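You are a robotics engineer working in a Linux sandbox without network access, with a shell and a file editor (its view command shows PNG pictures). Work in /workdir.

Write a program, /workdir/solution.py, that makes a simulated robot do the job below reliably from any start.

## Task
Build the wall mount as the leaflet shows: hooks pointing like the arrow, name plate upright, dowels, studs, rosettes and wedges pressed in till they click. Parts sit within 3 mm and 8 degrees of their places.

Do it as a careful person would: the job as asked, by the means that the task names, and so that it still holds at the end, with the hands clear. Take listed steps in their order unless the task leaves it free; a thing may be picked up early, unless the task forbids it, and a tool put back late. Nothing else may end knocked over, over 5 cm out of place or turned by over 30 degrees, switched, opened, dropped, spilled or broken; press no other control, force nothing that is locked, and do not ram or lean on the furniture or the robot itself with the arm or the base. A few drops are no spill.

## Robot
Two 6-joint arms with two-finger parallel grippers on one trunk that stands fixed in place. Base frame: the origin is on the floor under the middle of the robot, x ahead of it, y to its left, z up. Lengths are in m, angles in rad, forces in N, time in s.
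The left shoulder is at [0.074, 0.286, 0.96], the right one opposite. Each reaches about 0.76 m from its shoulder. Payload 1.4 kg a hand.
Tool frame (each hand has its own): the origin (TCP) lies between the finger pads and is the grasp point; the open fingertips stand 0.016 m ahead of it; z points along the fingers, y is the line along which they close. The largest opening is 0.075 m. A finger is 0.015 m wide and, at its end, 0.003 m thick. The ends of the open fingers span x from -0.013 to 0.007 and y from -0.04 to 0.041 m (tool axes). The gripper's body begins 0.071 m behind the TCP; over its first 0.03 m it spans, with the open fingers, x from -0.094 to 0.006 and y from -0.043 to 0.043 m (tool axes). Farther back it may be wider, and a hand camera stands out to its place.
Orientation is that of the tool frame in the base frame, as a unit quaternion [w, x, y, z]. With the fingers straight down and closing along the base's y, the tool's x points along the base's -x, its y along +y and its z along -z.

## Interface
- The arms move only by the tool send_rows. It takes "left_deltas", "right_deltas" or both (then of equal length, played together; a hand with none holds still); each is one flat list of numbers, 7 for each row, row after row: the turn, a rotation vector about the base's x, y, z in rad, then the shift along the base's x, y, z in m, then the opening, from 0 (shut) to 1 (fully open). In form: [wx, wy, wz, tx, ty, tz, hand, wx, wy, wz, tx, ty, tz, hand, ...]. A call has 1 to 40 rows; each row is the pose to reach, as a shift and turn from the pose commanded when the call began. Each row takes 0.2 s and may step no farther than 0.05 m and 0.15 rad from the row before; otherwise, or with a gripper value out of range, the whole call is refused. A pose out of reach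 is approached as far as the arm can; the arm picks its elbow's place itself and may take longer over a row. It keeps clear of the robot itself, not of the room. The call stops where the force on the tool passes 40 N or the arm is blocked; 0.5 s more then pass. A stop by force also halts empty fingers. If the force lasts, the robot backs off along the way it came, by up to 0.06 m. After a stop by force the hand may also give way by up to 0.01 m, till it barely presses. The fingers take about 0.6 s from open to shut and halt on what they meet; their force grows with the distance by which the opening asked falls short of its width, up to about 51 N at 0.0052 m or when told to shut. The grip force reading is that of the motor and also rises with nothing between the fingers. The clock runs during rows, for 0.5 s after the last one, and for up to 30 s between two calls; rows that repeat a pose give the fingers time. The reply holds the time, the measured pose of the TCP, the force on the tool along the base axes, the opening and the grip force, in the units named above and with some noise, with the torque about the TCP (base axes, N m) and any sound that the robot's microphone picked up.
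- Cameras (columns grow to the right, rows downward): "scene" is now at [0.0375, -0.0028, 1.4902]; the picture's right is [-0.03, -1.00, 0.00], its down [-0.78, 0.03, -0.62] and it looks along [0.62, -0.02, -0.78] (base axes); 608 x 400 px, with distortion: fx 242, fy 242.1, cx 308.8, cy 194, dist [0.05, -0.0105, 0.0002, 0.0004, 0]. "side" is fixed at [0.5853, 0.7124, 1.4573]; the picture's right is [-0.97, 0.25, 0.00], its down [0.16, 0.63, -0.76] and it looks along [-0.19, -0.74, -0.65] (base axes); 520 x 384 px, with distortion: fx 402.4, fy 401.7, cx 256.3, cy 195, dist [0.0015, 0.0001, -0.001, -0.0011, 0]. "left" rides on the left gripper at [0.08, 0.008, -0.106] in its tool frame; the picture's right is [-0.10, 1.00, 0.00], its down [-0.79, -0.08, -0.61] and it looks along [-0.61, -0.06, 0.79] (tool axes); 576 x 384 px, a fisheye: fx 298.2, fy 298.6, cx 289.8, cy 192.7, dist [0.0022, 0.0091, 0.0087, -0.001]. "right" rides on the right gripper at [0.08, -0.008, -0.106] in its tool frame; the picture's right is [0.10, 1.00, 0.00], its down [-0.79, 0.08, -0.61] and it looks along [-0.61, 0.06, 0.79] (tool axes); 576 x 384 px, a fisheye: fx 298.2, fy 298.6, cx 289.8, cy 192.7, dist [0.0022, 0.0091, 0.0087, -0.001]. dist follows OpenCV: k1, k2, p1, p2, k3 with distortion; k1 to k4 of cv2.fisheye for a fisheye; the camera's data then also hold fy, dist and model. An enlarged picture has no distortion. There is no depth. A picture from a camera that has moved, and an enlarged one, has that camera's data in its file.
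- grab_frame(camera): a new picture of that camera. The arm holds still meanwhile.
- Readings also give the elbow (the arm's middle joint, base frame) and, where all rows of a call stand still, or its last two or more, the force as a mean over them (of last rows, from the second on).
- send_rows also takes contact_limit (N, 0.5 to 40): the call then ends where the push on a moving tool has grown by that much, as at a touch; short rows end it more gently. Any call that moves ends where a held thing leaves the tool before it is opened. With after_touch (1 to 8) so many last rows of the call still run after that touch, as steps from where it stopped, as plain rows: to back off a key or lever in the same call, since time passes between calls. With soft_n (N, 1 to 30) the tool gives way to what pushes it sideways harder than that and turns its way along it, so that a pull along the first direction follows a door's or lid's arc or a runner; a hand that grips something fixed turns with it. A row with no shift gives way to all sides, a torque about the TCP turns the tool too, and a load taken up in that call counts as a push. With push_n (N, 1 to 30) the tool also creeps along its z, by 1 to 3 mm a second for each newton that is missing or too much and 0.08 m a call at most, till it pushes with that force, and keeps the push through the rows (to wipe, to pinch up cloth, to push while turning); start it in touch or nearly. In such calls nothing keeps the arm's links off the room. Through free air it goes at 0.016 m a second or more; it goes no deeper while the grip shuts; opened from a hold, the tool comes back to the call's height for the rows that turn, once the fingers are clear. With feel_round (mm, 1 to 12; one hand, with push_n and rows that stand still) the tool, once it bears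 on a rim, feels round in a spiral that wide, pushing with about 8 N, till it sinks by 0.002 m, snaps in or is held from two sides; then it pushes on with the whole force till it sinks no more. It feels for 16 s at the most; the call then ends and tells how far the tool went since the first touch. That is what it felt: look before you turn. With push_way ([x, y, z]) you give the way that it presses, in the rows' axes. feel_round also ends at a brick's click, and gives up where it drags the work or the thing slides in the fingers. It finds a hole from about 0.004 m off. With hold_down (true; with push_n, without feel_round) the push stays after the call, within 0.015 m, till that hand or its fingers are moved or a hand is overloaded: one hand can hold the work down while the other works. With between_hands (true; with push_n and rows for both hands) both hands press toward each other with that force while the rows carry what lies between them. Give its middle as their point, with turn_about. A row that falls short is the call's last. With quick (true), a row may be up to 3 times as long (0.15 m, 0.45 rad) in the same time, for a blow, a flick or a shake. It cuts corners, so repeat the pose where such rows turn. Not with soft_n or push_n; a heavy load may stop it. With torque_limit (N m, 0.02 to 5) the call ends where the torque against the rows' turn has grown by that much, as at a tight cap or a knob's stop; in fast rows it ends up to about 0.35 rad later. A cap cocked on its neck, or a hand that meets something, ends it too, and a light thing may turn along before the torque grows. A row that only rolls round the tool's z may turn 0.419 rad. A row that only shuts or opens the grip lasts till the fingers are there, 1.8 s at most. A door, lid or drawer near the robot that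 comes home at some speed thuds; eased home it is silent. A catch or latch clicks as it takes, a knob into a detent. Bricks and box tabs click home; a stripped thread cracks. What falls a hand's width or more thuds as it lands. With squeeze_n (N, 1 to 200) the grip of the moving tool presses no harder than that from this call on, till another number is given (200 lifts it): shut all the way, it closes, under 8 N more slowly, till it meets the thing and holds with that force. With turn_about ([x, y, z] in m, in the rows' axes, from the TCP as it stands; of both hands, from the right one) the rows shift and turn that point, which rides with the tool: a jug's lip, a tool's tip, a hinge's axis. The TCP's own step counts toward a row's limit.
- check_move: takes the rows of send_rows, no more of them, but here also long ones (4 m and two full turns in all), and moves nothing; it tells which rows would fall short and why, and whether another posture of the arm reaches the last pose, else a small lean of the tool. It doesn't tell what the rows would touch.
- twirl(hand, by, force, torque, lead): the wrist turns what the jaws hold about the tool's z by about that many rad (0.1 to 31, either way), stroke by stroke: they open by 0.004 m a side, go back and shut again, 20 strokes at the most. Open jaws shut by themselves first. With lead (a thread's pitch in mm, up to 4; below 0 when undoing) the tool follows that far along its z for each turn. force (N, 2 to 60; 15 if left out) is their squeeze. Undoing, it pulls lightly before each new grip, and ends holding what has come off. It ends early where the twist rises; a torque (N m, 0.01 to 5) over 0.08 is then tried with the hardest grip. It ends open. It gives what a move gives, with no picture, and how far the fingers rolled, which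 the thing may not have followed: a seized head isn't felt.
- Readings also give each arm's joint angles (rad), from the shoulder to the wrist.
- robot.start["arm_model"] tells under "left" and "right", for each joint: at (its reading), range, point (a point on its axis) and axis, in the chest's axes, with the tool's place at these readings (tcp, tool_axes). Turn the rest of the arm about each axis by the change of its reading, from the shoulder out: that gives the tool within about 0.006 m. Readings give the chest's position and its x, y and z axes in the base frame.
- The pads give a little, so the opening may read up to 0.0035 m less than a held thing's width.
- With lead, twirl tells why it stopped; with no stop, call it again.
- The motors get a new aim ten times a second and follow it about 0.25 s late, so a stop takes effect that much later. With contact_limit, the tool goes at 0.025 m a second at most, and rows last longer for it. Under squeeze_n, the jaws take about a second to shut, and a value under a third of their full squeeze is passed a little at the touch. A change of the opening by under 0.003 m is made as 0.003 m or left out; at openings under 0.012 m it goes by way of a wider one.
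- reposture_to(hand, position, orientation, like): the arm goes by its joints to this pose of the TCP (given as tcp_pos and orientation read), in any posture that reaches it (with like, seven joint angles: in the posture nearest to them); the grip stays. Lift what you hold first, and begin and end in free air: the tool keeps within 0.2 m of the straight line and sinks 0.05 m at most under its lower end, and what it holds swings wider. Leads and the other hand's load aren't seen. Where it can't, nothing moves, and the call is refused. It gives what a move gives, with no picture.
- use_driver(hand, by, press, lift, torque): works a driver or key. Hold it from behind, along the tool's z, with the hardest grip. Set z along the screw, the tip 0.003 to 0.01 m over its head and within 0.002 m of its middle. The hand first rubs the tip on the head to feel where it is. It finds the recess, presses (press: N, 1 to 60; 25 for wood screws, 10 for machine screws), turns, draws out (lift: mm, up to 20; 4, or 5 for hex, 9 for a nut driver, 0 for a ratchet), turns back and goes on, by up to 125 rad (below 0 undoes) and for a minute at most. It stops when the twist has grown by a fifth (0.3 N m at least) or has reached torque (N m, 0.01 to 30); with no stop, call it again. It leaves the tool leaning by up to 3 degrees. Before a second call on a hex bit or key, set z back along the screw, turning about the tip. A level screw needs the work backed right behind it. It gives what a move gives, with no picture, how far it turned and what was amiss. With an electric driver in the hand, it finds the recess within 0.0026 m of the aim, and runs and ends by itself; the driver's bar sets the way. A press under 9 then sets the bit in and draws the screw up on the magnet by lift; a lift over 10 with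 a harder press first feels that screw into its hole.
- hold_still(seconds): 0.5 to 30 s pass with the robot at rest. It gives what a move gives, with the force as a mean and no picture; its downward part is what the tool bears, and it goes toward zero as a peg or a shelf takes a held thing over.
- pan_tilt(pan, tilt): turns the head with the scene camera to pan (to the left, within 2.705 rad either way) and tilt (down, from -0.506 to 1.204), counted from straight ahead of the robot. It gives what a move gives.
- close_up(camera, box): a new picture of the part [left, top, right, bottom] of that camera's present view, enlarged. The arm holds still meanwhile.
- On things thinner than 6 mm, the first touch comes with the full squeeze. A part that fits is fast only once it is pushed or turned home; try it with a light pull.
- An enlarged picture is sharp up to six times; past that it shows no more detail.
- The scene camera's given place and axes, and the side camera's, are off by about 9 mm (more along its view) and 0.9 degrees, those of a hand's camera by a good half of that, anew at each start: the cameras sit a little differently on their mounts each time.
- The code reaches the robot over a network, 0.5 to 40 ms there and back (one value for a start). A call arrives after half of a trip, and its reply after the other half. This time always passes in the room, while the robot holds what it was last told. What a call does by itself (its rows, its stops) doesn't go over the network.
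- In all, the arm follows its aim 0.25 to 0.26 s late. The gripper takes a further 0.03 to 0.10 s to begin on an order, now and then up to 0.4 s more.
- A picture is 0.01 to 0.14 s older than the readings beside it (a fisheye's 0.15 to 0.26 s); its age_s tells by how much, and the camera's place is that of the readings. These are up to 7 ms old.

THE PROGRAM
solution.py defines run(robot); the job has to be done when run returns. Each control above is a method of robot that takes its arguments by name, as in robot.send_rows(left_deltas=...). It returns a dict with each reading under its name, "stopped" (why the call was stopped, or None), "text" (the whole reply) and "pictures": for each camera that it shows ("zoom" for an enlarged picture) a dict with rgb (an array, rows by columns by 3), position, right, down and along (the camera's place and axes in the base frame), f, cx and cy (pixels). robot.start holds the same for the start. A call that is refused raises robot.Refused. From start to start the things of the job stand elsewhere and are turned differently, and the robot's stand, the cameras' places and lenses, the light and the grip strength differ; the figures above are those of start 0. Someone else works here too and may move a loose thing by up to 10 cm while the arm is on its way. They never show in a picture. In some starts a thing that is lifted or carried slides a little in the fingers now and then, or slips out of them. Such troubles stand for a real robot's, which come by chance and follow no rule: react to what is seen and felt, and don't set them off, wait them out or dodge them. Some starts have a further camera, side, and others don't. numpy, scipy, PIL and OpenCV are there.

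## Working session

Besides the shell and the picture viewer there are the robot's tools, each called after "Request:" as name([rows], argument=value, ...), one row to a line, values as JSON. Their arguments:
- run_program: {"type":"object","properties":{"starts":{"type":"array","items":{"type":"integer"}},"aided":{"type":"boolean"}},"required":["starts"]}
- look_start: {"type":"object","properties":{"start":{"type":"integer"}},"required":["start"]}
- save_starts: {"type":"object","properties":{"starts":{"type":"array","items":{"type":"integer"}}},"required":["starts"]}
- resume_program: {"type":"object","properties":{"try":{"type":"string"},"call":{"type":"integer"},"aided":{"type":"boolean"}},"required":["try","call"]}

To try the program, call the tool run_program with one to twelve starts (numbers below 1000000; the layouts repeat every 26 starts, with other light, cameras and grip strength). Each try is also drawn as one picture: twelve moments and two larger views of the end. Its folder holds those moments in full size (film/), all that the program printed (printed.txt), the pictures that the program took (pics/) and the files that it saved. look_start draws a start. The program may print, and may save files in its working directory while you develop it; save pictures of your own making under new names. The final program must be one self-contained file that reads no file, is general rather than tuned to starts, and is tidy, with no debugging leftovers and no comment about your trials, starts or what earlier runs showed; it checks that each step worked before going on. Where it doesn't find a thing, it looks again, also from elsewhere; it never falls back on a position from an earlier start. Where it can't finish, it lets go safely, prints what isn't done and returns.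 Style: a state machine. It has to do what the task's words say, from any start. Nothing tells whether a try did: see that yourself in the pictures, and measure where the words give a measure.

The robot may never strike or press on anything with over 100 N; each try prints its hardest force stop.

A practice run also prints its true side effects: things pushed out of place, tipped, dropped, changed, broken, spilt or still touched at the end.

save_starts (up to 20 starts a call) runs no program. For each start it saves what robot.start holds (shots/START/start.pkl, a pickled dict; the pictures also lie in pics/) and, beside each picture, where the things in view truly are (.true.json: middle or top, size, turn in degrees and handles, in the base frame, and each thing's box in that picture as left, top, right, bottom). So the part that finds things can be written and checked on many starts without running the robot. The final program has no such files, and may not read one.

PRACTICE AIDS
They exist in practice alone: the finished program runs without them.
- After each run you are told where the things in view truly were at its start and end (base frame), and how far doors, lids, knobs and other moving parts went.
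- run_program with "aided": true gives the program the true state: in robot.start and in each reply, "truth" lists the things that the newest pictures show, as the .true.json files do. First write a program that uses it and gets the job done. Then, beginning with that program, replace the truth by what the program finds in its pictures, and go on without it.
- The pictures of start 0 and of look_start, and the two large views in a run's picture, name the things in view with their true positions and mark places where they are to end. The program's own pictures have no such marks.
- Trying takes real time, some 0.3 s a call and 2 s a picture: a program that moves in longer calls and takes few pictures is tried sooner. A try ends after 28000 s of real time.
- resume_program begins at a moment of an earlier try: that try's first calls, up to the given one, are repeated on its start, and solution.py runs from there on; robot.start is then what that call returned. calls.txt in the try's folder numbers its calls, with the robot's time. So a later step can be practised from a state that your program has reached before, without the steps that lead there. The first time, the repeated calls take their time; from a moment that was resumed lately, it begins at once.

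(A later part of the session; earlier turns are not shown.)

```bash
cd /workdir && cat src/70_job.py
```

```text
# ---------------------------------------------------------------- the job

State = enum.Enum("State", "PREPARE SURVEY CALIBRATE PLAN SEARCH EXAMINE APPROACH GRASP CARRY ALIGN DRAW ENTER PUSH "
                           "RELEASE CHECK PRESS DRAG RECOVER FINISH")
# Tool poses of the left hand from which its camera sees the tray: place, yaw and tilt in degrees.
CALIBRATION_POSES = [((-0.1, 0.1, 0.17), 0, 35), ((-0.08, 0.12, 0.15), -80, 10), ((-0.12, 0, 0.16), -30, 20),
                     ((-0.1, 0.25, 0.15), 60, 15), ((-0.05, 0.3, 0.14), 0, 30)]
SEARCH_POSES = [((-0.02, 0.1, 0.2), 0, 0), ((0, 0.36, 0.2), 0, 0), ((0.1, 0.3, 0.2), 0, 15),
                ((-0.1, 0.2, 0.2), -80, 0), ((-0.1, 0.45, 0.2), 60, 0)]
# How far along the line of sight, where the camera is least sure, a part is aimed off at each try to enter.
ENTRY_OFFSETS = np.array([0, 0, 0, -0.8, 0.8, -1.6, 1.6]) * MM
# How far behind its middle, away from the hook, a wedge is pressed at each try.
WEDGE_OFFSETS = np.array([3.2, 2.2, 4.2, 1.5, 3.2, 2.2]) * MM
MOST_SETBACKS = 60


class Job:
    """The state machine. Each state is a method that returns the next state; whatever goes wrong leads to RECOVER."""

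    def __init__(self, robot):
        self.rig = Rig(robot)
        self.bench = None
        self.arm = self.part = self.transfer = self.target = self.held = self.in_hand = self.intended = None
        self.drifts = []
        self.setbacks = 0.0
        self.tries = Counter()

    def run(self):
        state = State.PREPARE
        state = resumed(self, state)  # dev
        while state:
            log("==", state.name, self.part and self.part.kind.name, "%.0f s, cpu %.0f, %d MB" % (time.time() - STARTED, time.process_time(), __import__("resource").getrusage(0).ru_maxrss / 1000))  # dev
            checkpoint(self, state)  # dev
            try:
                state = getattr(self, state.name.lower())()
            except Exception as trouble:
                self.note(f"{state.name.lower()}: {trouble}")
                if not isinstance(trouble, Trouble): log("CRASH", __import__("traceback").format_exc())  # dev
                state = None if state is State.FINISH else State.RECOVER if self.bench else State.FINISH
            if state and self.setbacks > MOST_SETBACKS + (0 if self.held is None else 5):
                state = State.FINISH

    def note(self, setback):
        print(setback)
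        self.setbacks += 1

    # ------------------------------------------------------------ looking

    def look(self, pressing=False):
        held = [] if self.held is None else [(self.part.kind.shape, self.held)]
        return self.rig.look(self.arm, self.bench.things(self.part if held else None), held, pressing)

    def fingers_in(self, view):
        """The gripper's shape and pose in a view of the hand's camera."""
        return gripper_shape(round(self.arm.gap / MM)), view.pose @ inverse(self.arm.mount)

    def hiding(self, view, part):
        """What may hide a part in a view of the hand's camera: the fingers, the tray, and other parts."""
        near = [other for other in self.bench.parts if other is not part
                and np.linalg.norm(other.middle - view.eye) < np.linalg.norm(part.middle - view.eye) + 0.1]
        return [self.fingers_in(view), (TRAY, np.eye(4)), *shapes_of(near)]

    def shows(self, view, part):
        return share_shown(view, part.kind.shape, part.pose, self.hiding(view, part)) > 0.35

    def refit(self, part, wide, earlier=()):
        """Finds a part that stands by itself anew in a view of the hand's camera. Returns whether it is there."""
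        close, others = self.rig.look_closely(self.arm, wide, part), self.hiding(wide, part)
        support, T = fit_at_rest(part, close, others, earlier, self.bench.open_places())
        log("refit", part.kind.name, short(difference(T, part.pose)), support, "at", (T[:3, 3] / MM).round(1))  # dev
        snap("refit", close, [(part.kind.shape, T)], others=others)  # dev
        if support < (0.35 if earlier or part.place or part.kind is HOOK
                      else max(0.48 - 0.04 * self.bench.doubted(part.kind), 0.35)):
            return False
        if part.place and T[2, 3] < part.place.pose[2, 3]:
            sight = wide.eye - part.middle
            T = shifted(T, sight * (part.place.pose - T)[2, 3] / max(sight[2], 0.04))
        part.pose, part.seen_closely, part.doubtful = T, True, False
        return True

    def look_at_held(self, pressing=False):
        """Finds the part in the fingers anew, unless other parts hide it, and sets its pose. Returns the wide view."""
        if abs(self.held_width() - self.transfer.width) > 3 * MM:
            raise Trouble(f"the fingers are {self.arm.gap / MM:.1f} mm apart, which is not the part's width")
        view, part = self.look(pressing), self.part
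        shape, tool, others = part.kind.shape, self.fingers_in(view)[1], self.hiding(view, part)
        part.pose = tool @ self.held
        shown = share_shown(view, shape, part.pose, others) / (share_shown(view, shape, part.pose, others[:2]) + 0.01)
        if shown < 0.48:
            log("held hidden", shown, "at", (part.pose[:3, 3] / MM).round(1))  # dev
            return view
        close, others[0] = self.rig.look_closely(self.arm, view, part), (gripper_shape(round(self.arm.gap / MM) + 0.8), tool)
        still = self.in_hand and keeps_still(close, self.in_hand, shape, part.pose, others[0])
        support, T = fit_in_fingers(close, shape, part.pose, tool, others, still, pressing, 0.3 * (1 - shown))
        self.in_hand = close
        log("held", short(difference(inverse(tool) @ T, self.held)), support, shown, "still" if still else "moved", "at", (T[:3, 3] / MM).round(1), "axis", (T[:2, 2] / DEG).round(1))  # dev
        snap("held", close, [(part.kind.shape, T)], others=others)  # dev
        if support > 0.35:
            part.pose, self.held = T, inverse(tool) @ T
        elif not pressing:
            raise Trouble(f"the {part.kind.name} does not show in the fingers as it should")
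        return view

    def held_width(self):
        return self.arm.gap + 1.5 * MM

    def look_from(self, arm, place, yaw, tilt):
        """Takes the arm to a pose that is given for the left hand. Returns its camera's view, or None."""
        self.take(arm)
        T = tool_pose(np.multiply(place, (1, arm.side, 1)), yaw * DEG * arm.side, tilt * DEG)
        self.rig.travel(arm, arm.within_reach(T), self.bench.relief(), FULL_GAP)
        if not arm.mount_known:
            self.rig.find_fingers(arm)
        return self.look() if arm.mount_known else None

    def take_stock(self, view, around, reach, hints=()):
        """Takes stock of the parts within that distance of a point, by a view of the hand's camera."""
        flat = mosaic([view], *(around[:2, None] + (-reach, reach)), grain=0.5 * MM)
        self.bench.take_stock(flat, [self.fingers_in(view)], hints)

    def look_around(self, view):
        """Looks for the part in the rest of this view, since it is not where it was taken to be."""
        part, bench = self.part, self.bench
        self.note(f"The {part.kind.name} is not where it was taken to be.")
        bench.parts.remove(part)
        bench.doubts.append(part)
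        missing = bench.missing(part.kind)
        self.take_stock(view, part.middle, 0.16, [part.middle])
        return State.PLAN if bench.missing(part.kind) < missing else State.SURVEY

    def check_guides(self, view):
        """Makes sure that the parts through and along which the held one is to go are in their places."""
        for guide in self.bench.guides_of(self.target.place):
            if self.shows(view, guide):
                T, weights = fit_pose([view], guide.kind.shape, guide.pose, likely_moves(1 * MM, 1e-5, 1e-4, 1 * DEG),
                                      self.hiding(view, guide), (4 * MM, 2 * MM, 0.8 * MM))
                log("guide", guide.kind.name, short(difference(T, guide.place.pose)), len(weights), weights.mean())  # dev
                if weights.mean() > 0.25:
                    guide.pose = guide.pose if guide.kind is HOOK else T
                elif not self.tries[guide, self.target.place]:
                    self.tries[guide, self.target.place] += 1
                    raise Trouble(f"the {guide.kind.name} does not show in its place")

    # ------------------------------------------------------------ moving

    def take(self, arm):
        """Makes this the working arm, with the other one out of its way."""
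        self.arm = arm
        for other in self.rig.arms:
            if other is not arm:
                self.rig.park(other, self.bench.relief)

    def plate_is_off(self):
        """Whether the held part is a stud for which the plate's hole lies too far beside the board's."""
        place = self.target.place
        return (self.part.kind is STUD and np.linalg.norm(self.bench.play_at(place)[:2]) > 1.3 * MM
                and self.tries["draw", place] < 5)

    def goal(self):
        """The pose in which the held part is to be let go; a stud has to pass both the plate and the board."""
        play = self.bench.play_at(self.target.place)
        if self.part.kind is STUD and not self.plate_is_off():
            play = np.clip(0.3 * play, -0.4 * MM, 0.4 * MM)
        return nudged(self.target.pose, play)

    def over_mouth(self, height):
        """The held part's pose at that height over the one in which it begins to enter."""
        goal, place = self.goal(), self.target.place
        if place:
            return shifted(goal, place.mouth(height)[:3, 3] - self.target.pose[:3, 3])
        depth = -self.bench.relief(self.part).grown(2).clearance(apply(goal, self.part.kind.shape.skin))
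        return shifted(goal, EZ * (max(depth, 0) + height))

    def allowance(self, view):
        """How far to aim beside the mouth: against the drift of tries that were blocked, and toward the wrist, from
        under which the tool swings away when a peg touches the rim."""
        part = self.part
        swing = 0.004 * ((self.arm.tool @ WRIST)[:3] - part.middle) * is_round(part.kind)
        guess = unit((part.middle - view.eye) * (1, 1, 0)) * ENTRY_OFFSETS[len(self.drifts)]
        return (guess - 0.8 * np.mean(self.drifts or [-swing / 0.8], axis=0)) * (1, 1, 0)

    def choose_release(self, places):
        """Plans anew where to let go of the part as it now lies in the fingers."""
        target = plan_release(self.transfer, self.held, places, self.bench.surroundings(self.part))
        if target is None:
            raise Trouble(f"there is no room to put the {self.part.kind.name} down as it is held")
        self.target = target
        self.setbacks += 0.25
        log("release at", self.target.pose[:3, 3] / MM, lean(self.target.tool), bool(self.target.place))  # dev
        return State.CARRY

    def press_down(self, tool, clicks):
        for force in (17, 24, 30) if clicks else (2,):
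            self.rig.bear(self.arm, tool, force)
            if self.rig.clicked:
                break

    def let_go(self, play):
        """Opens the fingers and draws them back from the part."""
        self.held = None
        self.rig.glide(self.arm, self.arm.tool @ pose(-EZ * self.transfer.retreat), wait=2,
                       opening=min((self.transfer.width + 2 * play) / FULL_GAP, 1.0))

    def set_down(self):
        """Lowers what the hand holds till it meets something, and lets it go."""
        arm = self.arm
        room = self.bench.relief(self.part).clearance(apply(arm.tool, hand_points(arm.gap)))
        self.rig.glide(arm, shifted(arm.aim, -EZ * max(room - 2 * MM, 0)), stride=3 * MM, contact_limit=8)
        self.let_go(4 * MM)

    def hover(self, arm, down, height):
        """Brings the shut fingers to that height over a pose in which they touch a part, steering by the camera."""
        self.take(arm)
        self.intended, goal = down, shifted(down, EZ * height)
        self.rig.travel(arm, arm.raised(goal, goal[2, 3] + 0.025), self.bench.relief(), 0.0)
        self.rig.clicked = False
        self.look()
        back = arm.run_up(goal, self.bench.relief().grown(2), hand_points(0.0))
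        for share in (0.8, 0.5, 0.5, 0.5):
            if self.rig.creep(arm, goal, back, contact_limit=15):
                raise Trouble(f"the fingers met something above the {self.part.kind.name}")
            self.look()
            arm.make_up(goal, share)
            log("miss", short(difference(arm.tool, goal)))  # dev
            if np.linalg.norm((arm.tool - goal)[:2, 3]) < 0.9 * MM:
                break

    def after_push(self):
        """A click tells that the part is home; without one, it takes a look."""
        if not (self.part.place.clicks and self.rig.clicked):
            return State.CHECK
        self.part.pose, self.part.home = self.part.place.pose, True
        log("placed", self.part.kind.name, "clicked")  # dev
        return State.SURVEY

    # ------------------------------------------------------------ states

    def prepare(self):
        """Finds the tray and the leaflet with the head camera."""
        if self.bench is None:
            for arm in self.rig.arms:
                self.rig.follow(arm, [arm.parked])
        for pan, tilt in ((0.0, 1.0), (0.1, 0.9), (-0.1, 1.1)):
            self.rig.call("pan_tilt", pan=pan, tilt=tilt)
            if self.rig.find_tray():
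                self.bench = Bench(self.rig.arms, find_leaflet(self.rig.head), self.bench and self.bench.parts)
                return State.SURVEY
        raise Trouble("the tray is not to be seen")

    def survey(self):
        """Takes stock of the parts with the head camera."""
        self.part = self.intended = None
        self.take(None)
        view = self.rig.overview()
        if view is None:
            self.note("The tray is not where it was seen.")
            return State.PREPARE
        self.bench.take_stock(view)
        return State.PLAN if all(arm.calibrated for arm in self.rig.arms) else State.CALIBRATE

    def calibrate(self):
        """Learns how each arm's readings err, from views of the tray."""
        for arm in self.rig.arms:
            for lookout in CALIBRATION_POSES * 2:
                if not arm.calibrated:
                    self.look_from(arm, *lookout)
            if not arm.calibrated:
                raise Trouble(f"the {arm.hand} hand's camera does not find the tray or the fingers")
        self.bench.ground = self.bench.fixed_things(self.rig.arms)
        return State.PLAN

    def plan(self):
        """Chooses the part to be dealt with next, and what to do with it."""
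        bench, places = self.bench, self.bench.open_places()
        self.transfer = None
        while self.rig.pops:
            bench.loosen_near(self.rig.pops.pop())
        self.part = next((part for part in bench.parts if part.doubtful), None)
        if self.part:
            return State.EXAMINE
        bench.settle()
        self.part = next((part for part in bench.parts if part.place and not part.home), None)
< truncated lines 283-295 >
... self.part.pose = self.transfer.source.pose
        self.setbacks += 0 if self.target.place else 0.25 if self.transfer.cost < 9 else 1
        log("plan", self.transfer.arm.hand, self.transfer.cost, "width", self.transfer.width / MM, *[(lean(s.tool), s.play / MM, (s.pose[:3, 3] / MM).round(1)) for s in (self.transfer.source, self.target)], "grip", (inverse(self.part.pose) @ self.transfer.source.tool)[:3, 3] / MM)  # dev
        return State.APPROACH

    def search(self):
        """Looks for a missing part with a hand's camera, from another pose each time."""
        kind = self.bench.open_places()[0].kind
        sweep, turn = divmod(self.tries["search", kind], len(SEARCH_POSES))
        self.tries["search", kind] += 1
        if sweep == 4:
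            self.note(f"No loose {kind.name} is to be seen.")
            return State.FINISH
        view = self.look_from(self.rig.arms[sweep % 2], *SEARCH_POSES[turn])
        self.take_stock(view, self.arm.tool[:3, 3], 0.25)
        return State.SURVEY if turn == len(SEARCH_POSES) - 1 else State.PLAN

    def examine(self):
        """Takes a hand's camera to where it sees the part well."""
        self.tries["examine", self.part] += 1
        self.setbacks += 0.25
        found = plan_look(self.part, self.rig.arms, self.bench.surroundings())
        if found is None or self.tries["examine", self.part] > 8:
            self.part.seen_closely, self.part.doubtful = True, False
            return State.PLAN
        arm, self.intended = found
        log("examine", arm.hand, lean(self.intended), self.intended[:3, 3] / MM)  # dev
        self.take(arm)
        self.rig.travel(arm, self.intended, self.bench.relief(), FULL_GAP)
        return State.CHECK

    def approach(self):
        """Comes down to the part in two steps, and finds it anew at each."""
        arm, part, source = self.transfer.arm, self.part, self.transfer.source
        self.take(arm)
        self.intended = source.tool
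        behind = inverse(source.pose) @ source.tool @ pose(-EZ * self.transfer.retreat)
        T = part.pose @ behind
        self.rig.travel(arm, arm.raised(T, T[2, 3] + 0.05), self.bench.relief(), self.transfer.width + 2 * source.play)
        view = self.look()
        if not self.shows(view, part):
            if not part.seen_closely:
                return State.EXAMINE
        elif not self.refit(part, view):
            return self.look_around(view)
        if self.bench.place_taken_by(part):
            return State.CHECK
        far, turn = apart(part.pose, source.pose)
        if far > 4 * MM or turn > 8 * DEG:
            self.setbacks += 0.25
            return State.PLAN
        T = part.pose
        if self.rig.glide(arm, T @ behind, contact_limit=20) and self.rig.creep(arm, T @ behind, contact_limit=15):
            raise Trouble("the hand met something above the part")
        near = self.look()
        if self.shows(near, part) and not self.refit(part, near, [view]):
            return self.look_around(near)
        if apart(part.pose, T)[0] > 4 * MM:
            raise Trouble(f"the {part.kind.name} has moved")
        return State.GRASP

    def grasp(self):
        """Brings the fingers round the part, shuts them, and keeps a picture of how it lies between them."""
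        arm, part = self.arm, self.part
        grip = inverse(self.transfer.source.pose) @ self.transfer.source.tool
        goal = part.pose @ grip
        for attempt in range(3):
            if self.rig.creep(arm, goal, -goal[:3, 2] * 7 * MM if attempt else None, contact_limit=15):
                raise Trouble(f"the fingers met something beside the {part.kind.name}")
            view = self.look()
            miss = apart(arm.tool, goal)[0]
            log("miss", short(difference(arm.tool, goal)))  # dev
            if miss < 1.4 * MM:
                break
            arm.make_up(goal, 0.7)
        if miss > 3 * MM:
            raise Trouble(f"the fingers stay {miss / MM:.0f} mm short of their place on the {part.kind.name}")
        self.rig.set_gap(arm, 0)
        if abs(self.held_width() - self.transfer.width) > 3 * MM:
            self.let_go(self.transfer.source.play)
            part.doubtful = True
            raise Trouble(f"the fingers did not shut on the {part.kind.name} as planned")
        self.held, self.in_hand = pinched(inverse(arm.tool) @ part.pose, grip), self.rig.look_closely(arm, view, part)
        snap("grasp", self.in_hand, [(part.kind.shape, arm.tool @ self.held)], others=self.hiding(view, part))  # dev
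        self.tries["recover"] = 0
        return State.CARRY

    def carry(self):
        """Takes the part over its target, high enough for the camera to see it past the other parts."""
        arm, relief, skin = self.arm, self.bench.relief(self.part), self.part.kind.shape.skin
        poses = shifted(self.over_mouth(14 * MM), np.outer(np.arange(4) * 15 * MM, EZ))
        tools = poses @ inverse(self.held)
        sights = [relief.openness(tool[None, :3] @ CAMERA, apply(T, skin[::7]))[0] for T, tool in zip(poses, tools)]
        best = (np.minimum(sights, 0.85) - (arm.margin(tools) < 0.05)).argmax()
        self.intended = self.target.tool
        DROP[0] = True  # dev
        self.rig.travel(arm, tools[best], relief, load=apply(self.held, skin[::len(skin) // 300 + 1]),
                        leaving=[arm.raised(arm.tool, arm.tool[2, 3] + 0.022)])
        self.drifts = []
        return State.ALIGN

    def align(self):
        """Brings the part down to just over its mouth, steering by the camera."""
        arm, part, place = self.arm, self.part, self.target.place
        height = (1.2 if place and not place.travel else 3) * MM
        relief, aimed = self.bench.relief(part).grown(2), None
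        for attempt in range(8):
            view = self.look_at_held()
            far, turn = apart(self.target.pose @ inverse(self.held), self.target.tool)
            if far > 3.5 * MM or turn > 4 * DEG:
                return self.choose_release(self.bench.open_places() if place else [])
            if place and attempt < 2:
                self.check_guides(view)
            goal = shifted(self.over_mouth(height), self.allowance(view))
            miss = difference(part.pose, goal)
            log("miss", short(miss))  # dev
            if attempt and fits_mouth(part.kind, miss, (0.85 + 0.15 * attempt) * (1 if place else 2)):
                arm.lag, self.rig.clicked = difference(arm.aim, arm.tool), False
                return State.DRAW if self.plate_is_off() else State.ENTER
            if attempt:
                arm.make_up(aimed, 0.8 if attempt == 1 else 0.5)
            aimed = goal @ inverse(self.held)
            if not attempt:
                back = arm.run_up(aimed, relief, np.vstack([hand_points(arm.gap), apply(self.held, part.kind.shape.skin)]))
            if self.rig.creep(arm, aimed, back, contact_limit=12):
                raise Trouble(f"the hand or the {part.kind.name} met something on the way down")
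        raise Trouble(f"the {part.kind.name} stays {np.linalg.norm(miss[:2]) / MM:.1f} mm off its aim")

    def draw(self):
        """Dips a stud into the plate's hole, and draws that over the hole in the board."""
        arm, place = self.arm, self.target.place
        self.tries["draw", place] += 1
        off = self.bench.play_at(place)[:3]
        dipped = shifted(arm.aim, EZ * (BOARD + 3 * MM - self.part.pose[2, 3]))
        drawn = shifted(dipped, -off - unit(off) * 0.4 * MM * self.tries["draw", place])
        log("draw", off / MM)  # dev
        self.rig.glide(arm, dipped, drawn, stride=1 * MM, contact_limit=12)
        self.rig.glide(arm, shifted(arm.aim, EZ * 0.02), stride=3 * MM)
        return State.ALIGN

    def enter(self):
        """Lowers the part gently as far as it goes without a push, and looks whether it went in."""
        arm, part, place, start = self.arm, self.part, self.target.place, self.part.pose
        rim = place.last_rim if place else self.over_mouth(0)[2, 3]
        low = max(self.goal()[2, 3], place.pose[2, 3] + 4 * MM if place and place.clicks else -1)
        if place and not place.travel and start[2, 3] < rim + 2.5 * MM:
            return State.RELEASE
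        if rim - low < 3 * MM:
            return State.PUSH
        self.rig.glide(arm, shifted(arm.aim, EZ * (low - MM - start[2, 3])), stride=1.5 * MM, contact_limit=12)
        self.look_at_held(pressing=True)
        if part.pose[2, 3] < rim - 2.2 * MM:
            return State.RELEASE if place and self.goal()[2, 3] > max(place.pose[2, 3] + MM, part.pose[2, 3] - 3 * MM) else State.PUSH
        log("BLOCKED")  # dev
        self.rig.glide(arm, shifted(arm.tool, EZ * (self.over_mouth(10 * MM) - part.pose)[2, 3]), stride=3 * MM)
        self.drifts.append(np.clip((part.pose - start)[:3, 3], -MM, MM))
        if len(self.drifts) == len(ENTRY_OFFSETS):
            raise Trouble(f"the {part.kind.name} does not go in")
        return State.ALIGN

    def push(self):
        """Takes the part all the way down, harder each time until it clicks."""
        part, place, goal = self.part, self.target.place, self.goal()
        clicks, before = place and place.clicks and goal[2, 3] < place.pose[2, 3] + MM, part.pose[2, 3]
        self.press_down(goal @ inverse(self.held), clicks)
        if not (clicks and self.rig.clicked):
            self.look_at_held(pressing=True)
            if place and not place.clicks and min(before, part.pose[2, 3]) > goal[2, 3] + 3 * MM:
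                raise Trouble(f"the {part.kind.name} stops short")
        return State.RELEASE

    def release(self):
        """Lets the part go. One that has gone in without a click is still to be pressed."""
        part, place = self.part, self.target.place
        self.let_go(self.target.play)
        if place:
            part.place, part.pose, self.tries["press", place] = place, place.holding(part.pose), 0
            return State.PRESS if place.clicks and not self.rig.clicked else self.after_push()
        fall = self.bench.relief(part).clearance(apply(self.target.pose, part.kind.shape.skin))
        part.pose = nudged(shifted(self.target.pose, -EZ * fall * (fall > 3 * MM)),
                           difference(part.pose, self.target.pose) * (1, 1, 0, 0, 0, 1))
        return State.CHECK

    def check(self):
        """Looks how the part has come to rest."""
        part = self.part
        view = self.look()
        if not self.shows(view, part):
            self.bench.failures.append(self.arm.tool)
            return State.EXAMINE
        untouched = part.doubtful
        if not self.refit(part, view):
            return self.look_around(view)
        place = part.place or self.bench.place_taken_by(part)
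        if place and self.bench.stands_in(part, place):
            log("off by", short(difference(place.nearest(part.pose), place.pose)))  # dev
            part.place, part.pose = place, place.holding(part.pose)
            down = part.pose[2, 3] < place.pose[2, 3] + 1.5 * MM
            part.home = down and (not place.clicks or self.tries["press", place] >= 4)
            log("placed", part.kind.name, short(difference(part.pose, place.pose)), "home", part.home)  # dev
        elif place:
            self.note(f"The {part.kind.name} is off its place.")
            part.place, part.home = None, False
        return State.PLAN if untouched or part.place and not part.home else State.SURVEY

    def press(self):
        """Presses a part home with the shut fingers; a wedge with their flat side toward its hook."""
        part, place = self.part, self.part.place
        self.tries["press", place] += 1
        proud, found = max(part.pose[2, 3] - place.pose[2, 3], 0), None
        top = apply(part.pose, EZ * part.kind.shape.corners[:, 2].max()) - EZ * proud
        if self.tries["press", place] <= len(WEDGE_OFFSETS):
            arms, surroundings = self.rig.arms, self.bench.surroundings(part)
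            found = (plan_touch(top - EX * WEDGE_OFFSETS[self.tries["press", place] - 1], arms, surroundings, yaws=(-90, 90))
                     if part.kind is WEDGE else plan_touch(top, arms, surroundings))
        if found is None:
            self.note(f"The {part.kind.name} cannot be pressed home.")
            return State.FINISH
        arm, down = found
        log("press", arm.hand, lean(down), down[:3, 3] / MM)  # dev
        self.hover(arm, down, proud + 3 * MM)
        self.press_down(down, True)
        self.rig.glide(arm, shifted(down, EZ * (proud + 0.03)))
        return self.after_push()

    def drag(self):
        """Draws a part that no hand can take as it lies into the open, with a fingertip."""
        self.note(f"No hand can take the {self.part.kind.name} as it lies.")
        self.tries["drag"] += 1
        found = plan_drag(self.part, self.rig.arms, self.bench.surroundings(self.part))
        if found is None or self.tries["drag"] > 8:
            return State.FINISH
        arm, down, stroke = found
        log("drag", arm.hand, lean(down), down[:3, 3] / MM, stroke / MM)  # dev
        self.hover(arm, down, 3 * MM)
        self.rig.bear(arm, down, 4, stroke)
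        self.rig.glide(arm, shifted(down, stroke + EZ * 0.03))
        self.part.seen_closely = False
        return State.SURVEY

    def recover(self):
        """Finds a safe way to be rid of what the hand holds, and goes back to looking."""
        arm, part = self.arm, self.part
        if self.intended is not None:
            self.bench.failures.append(self.intended)
            self.intended = None
        if self.held is None:
            return State.SURVEY
        self.tries["recover"] += 1
        for guide in self.bench.guides_of(self.target.place) if self.target.place else ():
            guide.doubtful = True
        self.rig.set_gap(arm, 0)
        if arm.gap < 2 * MM:
            print(f"The {part.kind.name} has left the fingers.")
            self.held, part.pose, part.seen_closely = None, self.transfer.source.pose, False
            self.bench.failures.append(self.transfer.source.tool)
            return State.SURVEY
        self.transfer = self.transfer._replace(width=self.held_width())
        if self.tries["recover"] < 3:
            return self.choose_release([])
        self.set_down()
        part.pose, part.seen_closely = self.transfer.source.pose, False
        return State.SURVEY

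    def finish(self):
        """Tells what is left undone, and takes the hands away."""
        parts = self.bench.parts if self.bench else []
        left = Counter(place.kind.name for place in PLACES if not any(p.place is place and p.home for p in parts))
        inspect(self)  # dev
        print("Not done: " + ", ".join(f"{count} x {name}" for name, count in left.items()) if left else "Done.")
        if self.held is not None:
            self.set_down()
        if self.bench:
            self.take(None)
        return None


def run(robot):
    Job(robot).run()
```

```bash
cd /workdir && cat src/58_planning.py src/46_grips.py
```

```text
# ---------------------------------------------------------------- planning

# From roomy to tight: the play of each open finger, the room at its side in mm, the room below it, and the cost.
ROOMS = ((7 * MM, 4, 2.5 * MM, 0.0), (4.5 * MM, 2, 1.5 * MM, 0.35), (2.5 * MM, 1, 0.7 * MM, 1.1),
         (2 * MM, 0, 0.0, 4.0))
# How unsure it is to put a part down in each of its rests for a new grip; None where that isn't done.
UNSURE = {DOWEL: (0.3, 0.5), BATTEN: (0.2, None, None), PLATE: (0.2, 0.6, None), STUD: (None, 0.8, 0.8),
          ROSETTE: (0.3, 0.3, 0.6, 0.6), HOOK: (0.2, 0.3, 0.3, 0.3, None, None), WEDGE: (0.9, 0.3, None, None)}

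# A part is let go this far over the ground if the fingers reach below it.
DROP_HEIGHT = 6 * MM

Station = namedtuple("Station", "pose tool play place")
Transfer = namedtuple("Transfer", "arm part width retreat source target cost")


class Surroundings:
    """The things that a hand has to keep clear of, and the tool poses at which something has gone wrong."""

    def __init__(self, relief, failures=()):
        self.relief, self.failures = relief, failures
        self.grown = [relief.grown(side) for _, side, _, _ in ROOMS]

    def room(self, tools, widths, retreats):
        """For each tool pose, the first of ROOMS that it has, also on its way back; len(ROOMS) if none."""
        def clear(chosen, k, points, shares):
            for share in shares:
                poses = (tools[chosen] @ pose(np.outer(retreats[chosen], -EZ * share))).astype(np.float32)
                chosen = chosen[self.grown[k].clearance(apply(poses, points)) > ROOMS[k][2]]
            return chosen

        found = np.full(len(tools), len(ROOMS))
        for width in np.unique(widths):
            chosen = np.flatnonzero((widths == width) & (self.grown[0].clearance(wrist_points(tools)) > 0))
            for k in reversed(range(len(ROOMS))):
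                gap = round((width + 2 * ROOMS[k][0]) / MM)
                chosen = clear(chosen, k, finger_points(gap, round(width / MM)), (0, 0.5, 1))
                if k >= 2:
                    chosen = clear(chosen, 0 if k == 2 else k, body_points(gap + (6 if k == 2 else 0)), (0, 1))
                found[chosen] = k
        return found

    def drawbacks(self, tools, points):
        """What it costs at each tool pose that the camera doesn't see these points, or that it has failed before."""
        costs = 1 - self.relief.openness(tools[:, :3] @ CAMERA, points[::len(points) // 9 + 1])
        for failure in self.failures:
            near = np.flatnonzero(np.linalg.norm(tools[:, :3, 3] - failure[:3, 3], axis=1) < 0.03)
            if len(near):
                far, turn = apart(tools[near], failure)
                costs[near] += 1.5 * np.exp(-(far / 0.015) ** 2 - (turn / 0.3) ** 2)
        return costs

    def free_spots(self, radius, count, highest):
        """Level spots up to that height with that much room around them, roomiest first, as (x, y, z)."""
        heights = self.relief.heights[::2, ::2]
        level = (cv2.dilate(heights, None) - cv2.erode(heights, None) < MM) & (heights < highest + MM)
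        x, y = np.moveaxis(np.moveaxis(np.indices(heights.shape), 0, -1) * 2 * MM + Relief.CORNER, -1, 0)
        level &= (x > MAT[0]) & (x < MAT[1]) & (np.abs(y) < MAT[2] + 0.1)
        room = cv2.distanceTransform(level.astype(np.uint8), cv2.DIST_L2, 3) * 2 * MM
        merit = np.where(room > radius, np.minimum(room, radius + 0.02) - 0.04 * np.hypot(x + 0.1, y) + 1, 0)
        spots = []
        while len(spots) < count and merit.max() > 0:
            best = np.unravel_index(merit.argmax(), merit.shape)
            spots.append((x[best], y[best], heights[best]))
            merit[np.hypot(x - x[best], y - y[best]) < 0.06] = 0
        return spots


def strain(arm, tools):
    """The cost of each tool pose for an arm: infinite out of reach, and rising toward the joints' limits."""
    margin = arm.margin(tools)
    return np.where(margin > 0.06, 0.5 * np.maximum(1 - margin / 0.4, 0) ** 2 + 5 * np.maximum(0.18 - margin, 0), np.inf)


class Stop:
    """A pose of a part, with what it costs each arm to hold it there in each grip."""

    def __init__(self, kind, grips, T, arms, toll=0.0, place=None, rise=0.02, floor=TABLE):
        poses = alike(kind, T)
        self.kind, self.pose, self.toll, self.place, self.grips = kind, T, toll, place, grips
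        up = poses[:, 2, :3]
        level = (np.abs(up @ grips.poses[:, :3, 1].T) < 0.52) & (up @ grips.poses[:, :3, 2].T < -0.4)
        which, self.grip = np.nonzero(level)
        self.poses = poses[which]
        self.tools = self.poses @ grips.poses[self.grip]
        self.keep((self.tools[:, 2, :3] @ GRIPPER_CORNERS.T).min(1) + self.tools[:, 2, 3] > floor + 0.7 * MM)
        self.costs = np.array([np.maximum(strain(arm, self.tools), strain(arm, shifted(self.tools, EZ * rise)))
                               for arm in arms]) + 0.3 * (1 - self.tools[:, 2, 2] ** 2) * (2 if place else 1)
        self.rooms = None
        self.tabulate()

    def keep(self, chosen):
        self.grip, self.poses, self.tools = self.grip[chosen], self.poses[chosen], self.tools[chosen]

    def tabulate(self):
        reached = np.isfinite(self.costs).any(0)
        self.keep(reached)
        self.costs = self.costs[:, reached]
        self.rooms = None if self.rooms is None else self.rooms[reached]
        self.table = np.full((len(self.costs), len(self.grips.poses)), np.inf, np.float32)
        for row, costs in zip(self.table, self.costs):
            np.minimum.at(row, self.grip, costs)

    def check(self, surroundings):
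        """Adds what the things around cost; until then, the costs are hopeful."""
        self.rooms = surroundings.room(self.tools, self.grips.widths[self.grip], self.grips.retreats[self.grip])
        self.costs = self.costs + np.array([room[3] for room in ROOMS] + [np.inf])[self.rooms]
        self.tabulate()
        self.costs += 0.6 * surroundings.drawbacks(self.tools, apply(self.pose, self.kind.shape.skin))
        self.tabulate()

    def station(self, arm_index, grip):
        best = np.where(self.grip == grip, self.costs[arm_index], np.inf).argmin()
        return Station(self.poses[best], self.tools[best], ROOMS[self.rooms[best]][0], self.place)


def stops_between(kind, grips, arms, surroundings, on_board=True, drop=0.0):
    """The poses in which a part may be let go, so far over the ground, to be taken anew; a pale one would hardly
    show on the board."""
    highest = BOARD if on_board and kind.colour != "pale" else 0
    stops = [Stop(kind, grips, T, arms, 0.4, floor=T[2, 3]) for T in kind.seats
             if surroundings.relief.clearance(apply(T, kind.shape.skin)) > -MM]
    for rest, toll in zip(kind.rests, UNSURE[kind]):
        if toll is not None:
            radius = np.linalg.norm(apply(rest.pose, kind.shape.corners)[:, :2], axis=1).max()
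            for spot in surroundings.free_spots(min(radius, 0.045) + 8 * MM, 12, highest):
                for yaw in np.arange(0, max(rest.period, 0.1) - 0.01, np.pi / 6):
                    T = flat_pose(*spot, yaw) @ rest.pose
                    if surroundings.grown[0].clearance(apply(T, kind.shape.skin)) > -MM:
                        stops.append(Stop(kind, grips, shifted(T, EZ * drop), arms, toll, floor=spot[2]))
    return stops


def stops_at(places, grips, arms):
    """The poses in which a part may be let go at these places; short of home, it has to be pressed afterwards."""
    return [Stop(place.kind, grips, shifted(place.pose, EZ * short), arms, 0.8 * (short > 0) + short * 90, place,
                 place.travel + 5 * MM - short)
            for place in places for short in np.arange(0, place.travel - 4 * MM if place.clicks else MM, 3 * MM)]


def cheapest_route(start, stops, goals, surroundings, most):
    """The cost and the legs (arm's index, grip, stop, next stop) of the best way to a goal in so many legs at most."""
    weakness, nodes = start.grips.weakness + 1, [start, *stops, *goals]
    tolls = np.array([node.toll for node in nodes], np.float32)
    tables = np.array([node.table for node in nodes]).reshape(len(nodes), -1)
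    while True:
        left = np.where(np.arange(len(nodes)) > len(stops), tolls, np.inf)
        choices = []
        for _ in range(most):
            ahead = np.flatnonzero(np.isfinite(left))
            onward = tables[ahead] + left[ahead, None]
            totals = tables + (onward.min(0, initial=np.inf) + np.tile(weakness, 2)).astype(np.float32)
            choices.append((totals.argmin(1), ahead[onward.argmin(0)] if len(ahead) else None))
            left = np.where(np.arange(len(nodes)) > len(stops), tolls, totals.min(1) + tolls)
        if not np.isfinite(left[0]):
            return np.inf, []
        legs, visited = [], [0]
        for holds, targets in reversed(choices):
            if visited[-1] <= len(stops):
                hold = holds[visited[-1]]
                legs.append((*divmod(hold, len(weakness)), nodes[visited[-1]], nodes[targets[hold]]))
                visited.append(targets[hold])
        unchecked = [k for k in set(visited) if nodes[k].rooms is None]
        if not unchecked:
            return left[0], legs
        for k in unchecked:
            nodes[k].check(surroundings)
            tables[k] = nodes[k].table.ravel()


def plan_transfer(part, places, arms, surroundings, most):
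    """The first leg of the best way to bring a part to one of the places, or off the board if none are given."""
    kind, grips, sunk = part.kind, grips_of(part.kind), -surroundings.relief.grown(-1).clearance(part.skin)
    if kind in (BATTEN, PLATE) and not lies_level(part):
        grips = also_askew(grips)
    start = Stop(kind, grips, shifted(part.pose, EZ * sunk * (MM < sunk < 3.5 * MM)), arms)
    start.check(surroundings)
    if not len(start.tools):
        return None
    stops = stops_between(kind, grips, arms, surroundings) if most > 1 and places else []
    goals = stops_at(places, grips, arms) if places else stops_between(kind, grips, arms, surroundings, on_board=False)
    cost, legs = cheapest_route(start, stops, goals, surroundings, most)
    if not legs and most > 1 and not lies_level(part):
        cost, legs = cheapest_route(start, [], stops_between(kind, grips, arms, surroundings, False, DROP_HEIGHT), surroundings, 1)
        cost += 9
    if not legs:
        return None
    log("route", kind.name, cost, [(int(a), (t.pose[:3, 3] / MM).round().tolist(), round(float(t.pose[2, 2]), 1)) for a, _, _, t in legs])  # dev
    arm, grip, source, target = legs[0]
    return Transfer(arms[arm], part, grips.widths[grip], grips.retreats[grip],
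                    source.station(arm, grip), target.station(arm, grip), cost)


def plan_release(transfer, held, places, surroundings):
    """Where to let go of a part that lies in the tool frame at held: at one of the places, else on a free spot."""
    kind, arms = transfer.part.kind, [transfer.arm]
    grips = SimpleNamespace(poses=inverse(held)[None], widths=np.array([transfer.width]),
                            retreats=np.array([transfer.retreat]))
    for drop in (None, 0.0, DROP_HEIGHT):
        stops = stops_at(places, grips, arms) if drop is None else stops_between(kind, grips, arms, surroundings, drop=drop)
        stops = [stop for stop in stops if len(stop.tools)]
        for stop in stops:
            stop.check(surroundings)
        best = min(stops, key=lambda stop: stop.toll + stop.table.min(), default=None)
        if best and len(best.tools):
            return best.station(0, 0)
    return None


def cheapest_pose(arms, tools, costs):
    """The arm and the tool pose with the least of these costs; None if all are infinite."""
    arm, best = np.unravel_index(costs.argmin(), costs.shape)
    return (arms[arm], tools[best]) if np.isfinite(costs[arm, best]) else None


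def plan_look(part, arms, surroundings):
    """The arm and the tool pose from which its camera sees a part best; None if there is none."""
    yaws, tilts, backs = box_corners(np.arange(-150, 151, 15) * DEG, np.arange(-20, 61, 10) * DEG, (0.075, 0.11, 0.15)).T
    tools = np.array([tool_pose(part.middle, yaw, tilt) @ pose((-0.015, 0, -back))
                      for yaw, tilt, back in zip(yaws, tilts, backs)])
    costs = np.array([strain(arm, tools) for arm in arms]) + tilts ** 2 + 6 * backs
    clear = np.minimum(*map(surroundings.grown[0].clearance, (apply(tools, hand_points(FULL_GAP)), wrist_points(tools))))
    return cheapest_pose(arms, tools, np.where(clear > 0.015, costs + 2 * surroundings.drawbacks(tools, part.skin), np.inf))


def plan_touch(spot, arms, surroundings, stroke=np.zeros(3), yaws=range(-150, 151, 15)):
    """The arm and the tool pose with which the shut fingers bear on a spot and can go on by the stroke; None if none can."""
    tools = []
    for yaw, tilt, lean in itertools.product(yaws, range(-30, 51, 5), range(-45, 46, 5)):
        T = tool_pose((0, 0, 0), yaw * DEG, tilt * DEG) @ pose(R=rotation(EX * lean * DEG))
        if T[2, 2] < -0.6:
            corners = apply(T, box_corners((FINGER[0, 1], FINGER_EDGE), (-3 * MM, 3 * MM), [TIP]))
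            lowness = np.exp((corners[:, 2].min() - corners[:, 2]) / MM)
            tools.append(shifted(T, spot - np.average(corners, 0, lowness)))
    tools = np.array(tools)
    ways = [shifted(tools, by) for by in (0, stroke / 2, stroke, EZ * 0.02)]
    costs = np.array([np.max([strain(arm, way) for way in ways], axis=0) for arm in arms])
    costs += 2 * (1 - tools[:, 2, 2] ** 2) + 0.1 * (tools[:, 0, 0] + 1) + 0.3 * surroundings.drawbacks(tools, spot[None])
    fingers, body = finger_points(0, 0), body_points(0)
    tolls = np.full(len(tools), np.inf)
    for grown, (_, _, below, toll) in reversed(list(zip(surroundings.grown, ROOMS))):
        clear = [np.minimum(grown.clearance(apply(way, fingers)), surroundings.grown[0].clearance(apply(way, body)))
                 for way in ways[:3 if stroke.any() else 1]]
        tolls[np.min(clear, axis=0) > below] = toll
    return cheapest_pose(arms, tools, costs + tolls)


def plan_drag(part, arms, surroundings):
    """The arm, the tool pose and the stroke with which a fingertip drags a part into the open; None if none can."""
    skin, relief = part.skin, surroundings.relief
    top = skin[(skin[:, 2] - np.linalg.norm((skin - part.middle)[:, :2], axis=1)).argmax()]
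    crowding = Relief(cv2.GaussianBlur(np.maximum(relief.heights - np.float32(skin[:, 2].min()), 0), (0, 0), 25))
    least = min(relief.clearance(skin), 0) - 1.5 * MM
    strokes = [stroke for length in (0.02, 0.04) for stroke in drum(0, 0, length, [0])
               if relief.clearance(skin + np.linspace(stroke / 8, stroke, 8)[:, None]).min() > least
               and part.middle[0] + stroke[0] > min(MAT[0], part.middle[0] - MM)]
    strokes.sort(key=lambda stroke: crowding.at(top + stroke) + 0.02 * np.linalg.norm((top + stroke)[:2] - (-0.12, 0)))
    for stroke in strokes[:4]:
        found = plan_touch(top, arms, surroundings, stroke)
        if found:
            return *found, stroke
    return None
# ---------------------------------------------------------------- grips and places

PAD = np.array([(7, 16), (-5, 16), (-28, -9), (7, -9)], np.float32)
PAD_SPOTS = np.array([(3.5, 12.5), (-2.5, 12.5), (1, 11), (0.5, 7), (-2, 2)]) * MM


class Grips:
    """The ways to hold a kind of part: tool poses in the part's frame, their widths and their weakness, and
    how far back along the fingers the hand is clear of the part.

    Each pinch is the axis along which the fingers close, the width there, the corners of the faces that the pads
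    may bear on, and the points on which to put the pads. Lengths are in millimetres.
    """

    def __init__(self, kind, pinches):
        found = []
        for axis, width, (low, high), anchors in pinches:
            face = box_corners(*[np.arange(a, b + 0.1, 0.7) for a, b in zip(low, high)]) * MM
            face = face[::len(face) // 1500 + 1]
            for anchor, angle, (x, z) in itertools.product(anchors, np.arange(-180, 180, 5) * DEG, PAD_SPOTS):
                along = rotation(axis * angle) @ -(EX if axis[2] else EZ)
                T = pose(np.array(anchor) * MM, np.column_stack([np.cross(axis, along), axis, along])) @ pose((-x, 0, -z))
                hold = self.hold(apply(inverse(T), face)[:, ::2] / MM)
                skin = apply(inverse(T), kind.shape.skin)
                if hold > 2.5 and self.fits(skin, width * MM):
                    nearest = skin[np.abs(skin[:, 0]) < 0.012, 2].min()
                    weakness = 1.5 * max(1 - hold / 13, 0) ** 2 + 0.6 * abs(axis[2])
                    found.append((T, width * MM, weakness, TIP - nearest + 0.01))
        self.poses, self.widths, self.weakness, self.retreats = map(np.array, zip(*found))

    @staticmethod
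    def hold(face):
        """How far the face stretches over the pad, leaving out the pad's border."""
        normals = unit(np.roll(PAD, -1, 0) - PAD) @ [(0, 1), (-1, 0)]
        covered = face[(face @ normals.T - (PAD * normals).sum(1) > 1.5).all(1)]
        return np.linalg.norm(np.ptp(covered, axis=0)) if len(covered) else 0.0

    @staticmethod
    def fits(skin, width):
        """Whether the gripper can come in along its fingers without touching the part."""
        x, y, z = skin.T
        far, thick = (np.interp(-z, -FINGER[:, 0], FINGER[:, column]) for column in (1, 2))
        beside = (np.abs(y) > width / 2 + 0.3 * MM) & (np.abs(y) < width / 2 + thick + 0.01)
        beside &= (z < TIP + 2 * MM) & (x < FINGER_EDGE + 2 * MM) & (x > far - 3 * MM)
        return not (beside | ((z < -0.05) & (x < 0.02)) | ((z < -0.09) & (x < 0.11))).any()


def along_z(*heights):
    return [(0, 0, z) for z in heights]


def end_on(length, x, y):
    """The pinches that hold a part by its two ends."""
    return [(way * EZ, length, ((-x, -y, length / 2), (x, y, length / 2)), along_z(length / 2)) for way in (1, -1)]


PINCHES = {
    DOWEL: [(EY, 12, ((0, 0, 1.5), (0, 0, 32.5)), along_z(17, 23, 29)), end_on(34, 3, 3)[0]],
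    BATTEN: [(EY, 40, ((-45, 0, 0), (45, 0, 14)), [(x, 0, z) for x in (-15, 0, 15) for z in (7, 10)]),
             (EX, 49.2, ((0, -10, 0), (0, 10, 14)), [(0, y, z) for y in (-2.5, 0, 2.5) for z in (9, 12)])],
    PLATE: [(way * EX, 32, ((0, -30, 0), (0, 30, 9)), [(0, y, z) for y in (-8, 8) for z in (5, 7.5)])
            for way in (1, -1)],
    STUD: [(EY, 14, ((0, 0, 19), (0, 0, 27)), along_z(21, 23, 25)), *end_on(30, 2, 2)],
    ROSETTE: [(EY, 28, ((0, 0, 11), (0, 0, 20)), along_z(13.5, 15.5, 17.5)), *end_on(26, 2, 2)],
    HOOK: [pinch for way in (1, -1) for pinch in (
        (way * EY, 19, ((-12, 0, 0), (12, 0, 68)), along_z(35, 48, 59)),
        (way * EX, 24, ((0, -9.5, 0), (0, 9.5, 49)), along_z(24, 33)),
        (way * EX, 40, ((8, -9.5, 58), (8, 9.5, 62)), [(8, 0, 58)]))],
    WEDGE: [(EY, 18, ((-3.5, 0, 11), (3.5, 0, 36)), [(0, 0, 22), (0, 0, 31), (-1.5, 0, 33), (-3, 0, 33)]),
            (EX, 7, ((0, -9, 11), (0, 9, 36)), along_z(22, 30)), *end_on(36, 2, 8)]}


@functools.lru_cache(maxsize=None)
def grips_of(kind):
    return Grips(kind, PINCHES[kind])


def also_askew(grips):
    """These grips, and the same with the fingers leaning to either side: the pads then hold a flat part by two edges."""
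    turns = [nudged(np.eye(4), np.r_[0, 0, 0, EX * angle * DEG], EZ * 0.012) for angle in (0, -12, 12)]
    return SimpleNamespace(poses=np.vstack([grips.poses @ turn for turn in turns]), retreats=np.tile(grips.retreats, 3),
                           widths=np.add.outer((0, MM, MM), grips.widths).ravel(),
                           weakness=np.add.outer((0, 1.5, 1.5), grips.weakness).ravel())


def is_round(kind):
    return kind.rests[0].period == 0


def lies_level(part):
    """Whether a part stands on its foot or lies flat on a side."""
    return np.abs(part.pose[2, :3]).max() > 0.995 or is_round(part.kind) and abs(part.pose[2, 2]) < 0.1


def alike(kind, T):
    """The poses in which the part would fill the same space as at T, as far as they matter for a grip."""
    spins = [0] if kind in (PLATE, HOOK) else [0, np.pi]
    if is_round(kind) and abs(T[2, 2]) > 0.97:
        spins = np.arange(24) * np.pi / 12
    elif is_round(kind):
        T = T @ flat_pose(0, 0, 0, np.arctan2(T[2, 1], T[2, 0]))
    poses = [T @ flat_pose(0, 0, 0, spin) for spin in spins]
    if kind in (DOWEL, BATTEN):
        poses += [U @ pose(2 * kind.shape.middle, rotation(EY * np.pi)) for U in poses]
    return np.array(poses)


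def turned_over(kind, T):
    """The poses that may be mistaken for T from afar, since the part fills much the same box in them."""
    level = unit(T[:3, np.abs(T[2, :3]).argmin()] * (1, 1, 0))
    axes = [EZ, level, np.cross(EZ, level)] if kind in (STUD, ROSETTE, HOOK, WEDGE) else []
    return [nudged(T, np.r_[0, 0, 0, axis * np.pi], apply(T, kind.shape.middle)) for axis in axes]


class Place:
    """Where a part belongs: its pose there, how far it slides in from above, and whether it clicks.

    Its guides are the place of the part through which it goes, and then that of the part along which it slides.
    """

    def __init__(self, kind, x, y, z, travel, clicks=False, guides=()):
        self.kind, self.pose, self.travel, self.clicks, self.guides = kind, flat_pose(x, y, z), travel, clicks, guides

    def mouth(self, height):
        """The pose at that height over the one in which the part begins to enter; in a slot, that is farther back."""
        behind = {HOOK: 1.5 * MM, WEDGE: 0.7 * MM + max(height - 3 * MM, 0) / 2}.get(self.kind, 0)
        return shifted(self.pose, (-behind, 0, self.travel + height))

    @property
    def last_rim(self):
        """The part's height below which it has passed the mouths of all its holes."""
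        return BOARD if self.kind is STUD else self.pose[2, 3] + self.travel

    def nearest(self, T):
        """Of the poses that fill the same space as T, the one that is turned most like this place."""
        poses = alike(self.kind, T)
        best = poses[apart(poses, self.pose)[1].argmin()]
        return best @ flat_pose(0, 0, 0, -yaw_of(best)) if is_round(self.kind) else best

    def holding(self, T):
        """The pose of a part that is seen in this place at T; a flat one has play, and the others only their height."""
        if self.kind in (BATTEN, PLATE):
            return self.nearest(T)
        return shifted(self.pose, EZ * max(self.nearest(T)[2, 3] - self.pose[2, 3], 0))

    def takes(self, T, slack):
        """Whether a part at T is in this place, though maybe not yet all the way down; slack scales what is allowed."""
        step = difference(self.nearest(T), self.pose)
        spots = np.c_[STUD_HOLES, (0, 0)] if self.kind is PLATE else np.zeros((1, 3))
        aside = np.linalg.norm((apply(self.nearest(T), spots) - apply(self.pose, spots))[:, :2], axis=1).max()
        return (aside < (2 if self.kind is PLATE else 3) * MM * slack and -3 * MM < step[2] < max(self.travel - 2 * MM, 2 * MM * slack)
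                and np.linalg.norm(step[3:]) < (7 if step[2] < 2 * MM else 14) * DEG * slack)


SLOTS = [(x, y) for x in (0.041, -0.041) for y in (0.075, -0.075)]
DOWEL_PLACES = [Place(DOWEL, x, y, 6 * MM, 13 * MM, True) for x, y in DOWEL_HOLES]
BATTEN_PLACES = {y: Place(BATTEN, 0, y, BOARD, 21 * MM) for y in (0.075, -0.075)}
PLATE_PLACE = Place(PLATE, 0, 0, BOARD, 0)
HOOK_PLACES = [Place(HOOK, x + 3.4 * MM, y, BOARD, 14 * MM, guides=[BATTEN_PLACES[y]]) for x, y in SLOTS]
# The leaflet's steps. Within a step, far places come before near ones, whose parts would be in the hand's way.
STAGES = [DOWEL_PLACES[:2], DOWEL_PLACES[2:], list(BATTEN_PLACES.values()), [PLATE_PLACE],
          [Place(STUD, x, y, 9 * MM, 19 * MM, True, [PLATE_PLACE]) for x, y in STUD_HOLES],
          [Place(ROSETTE, x, y, 8 * MM, 11 * MM, True) for x, y in ROSETTE_HOLES], HOOK_PLACES[:2], HOOK_PLACES[2:],
          [Place(WEDGE, x - 12.5 * MM, y, BOARD, 14 * MM, True, [BATTEN_PLACES[y], hook])
           for (x, y), hook in zip(SLOTS, HOOK_PLACES)]]
PLACES = [place for stage in STAGES for place in stage]
```

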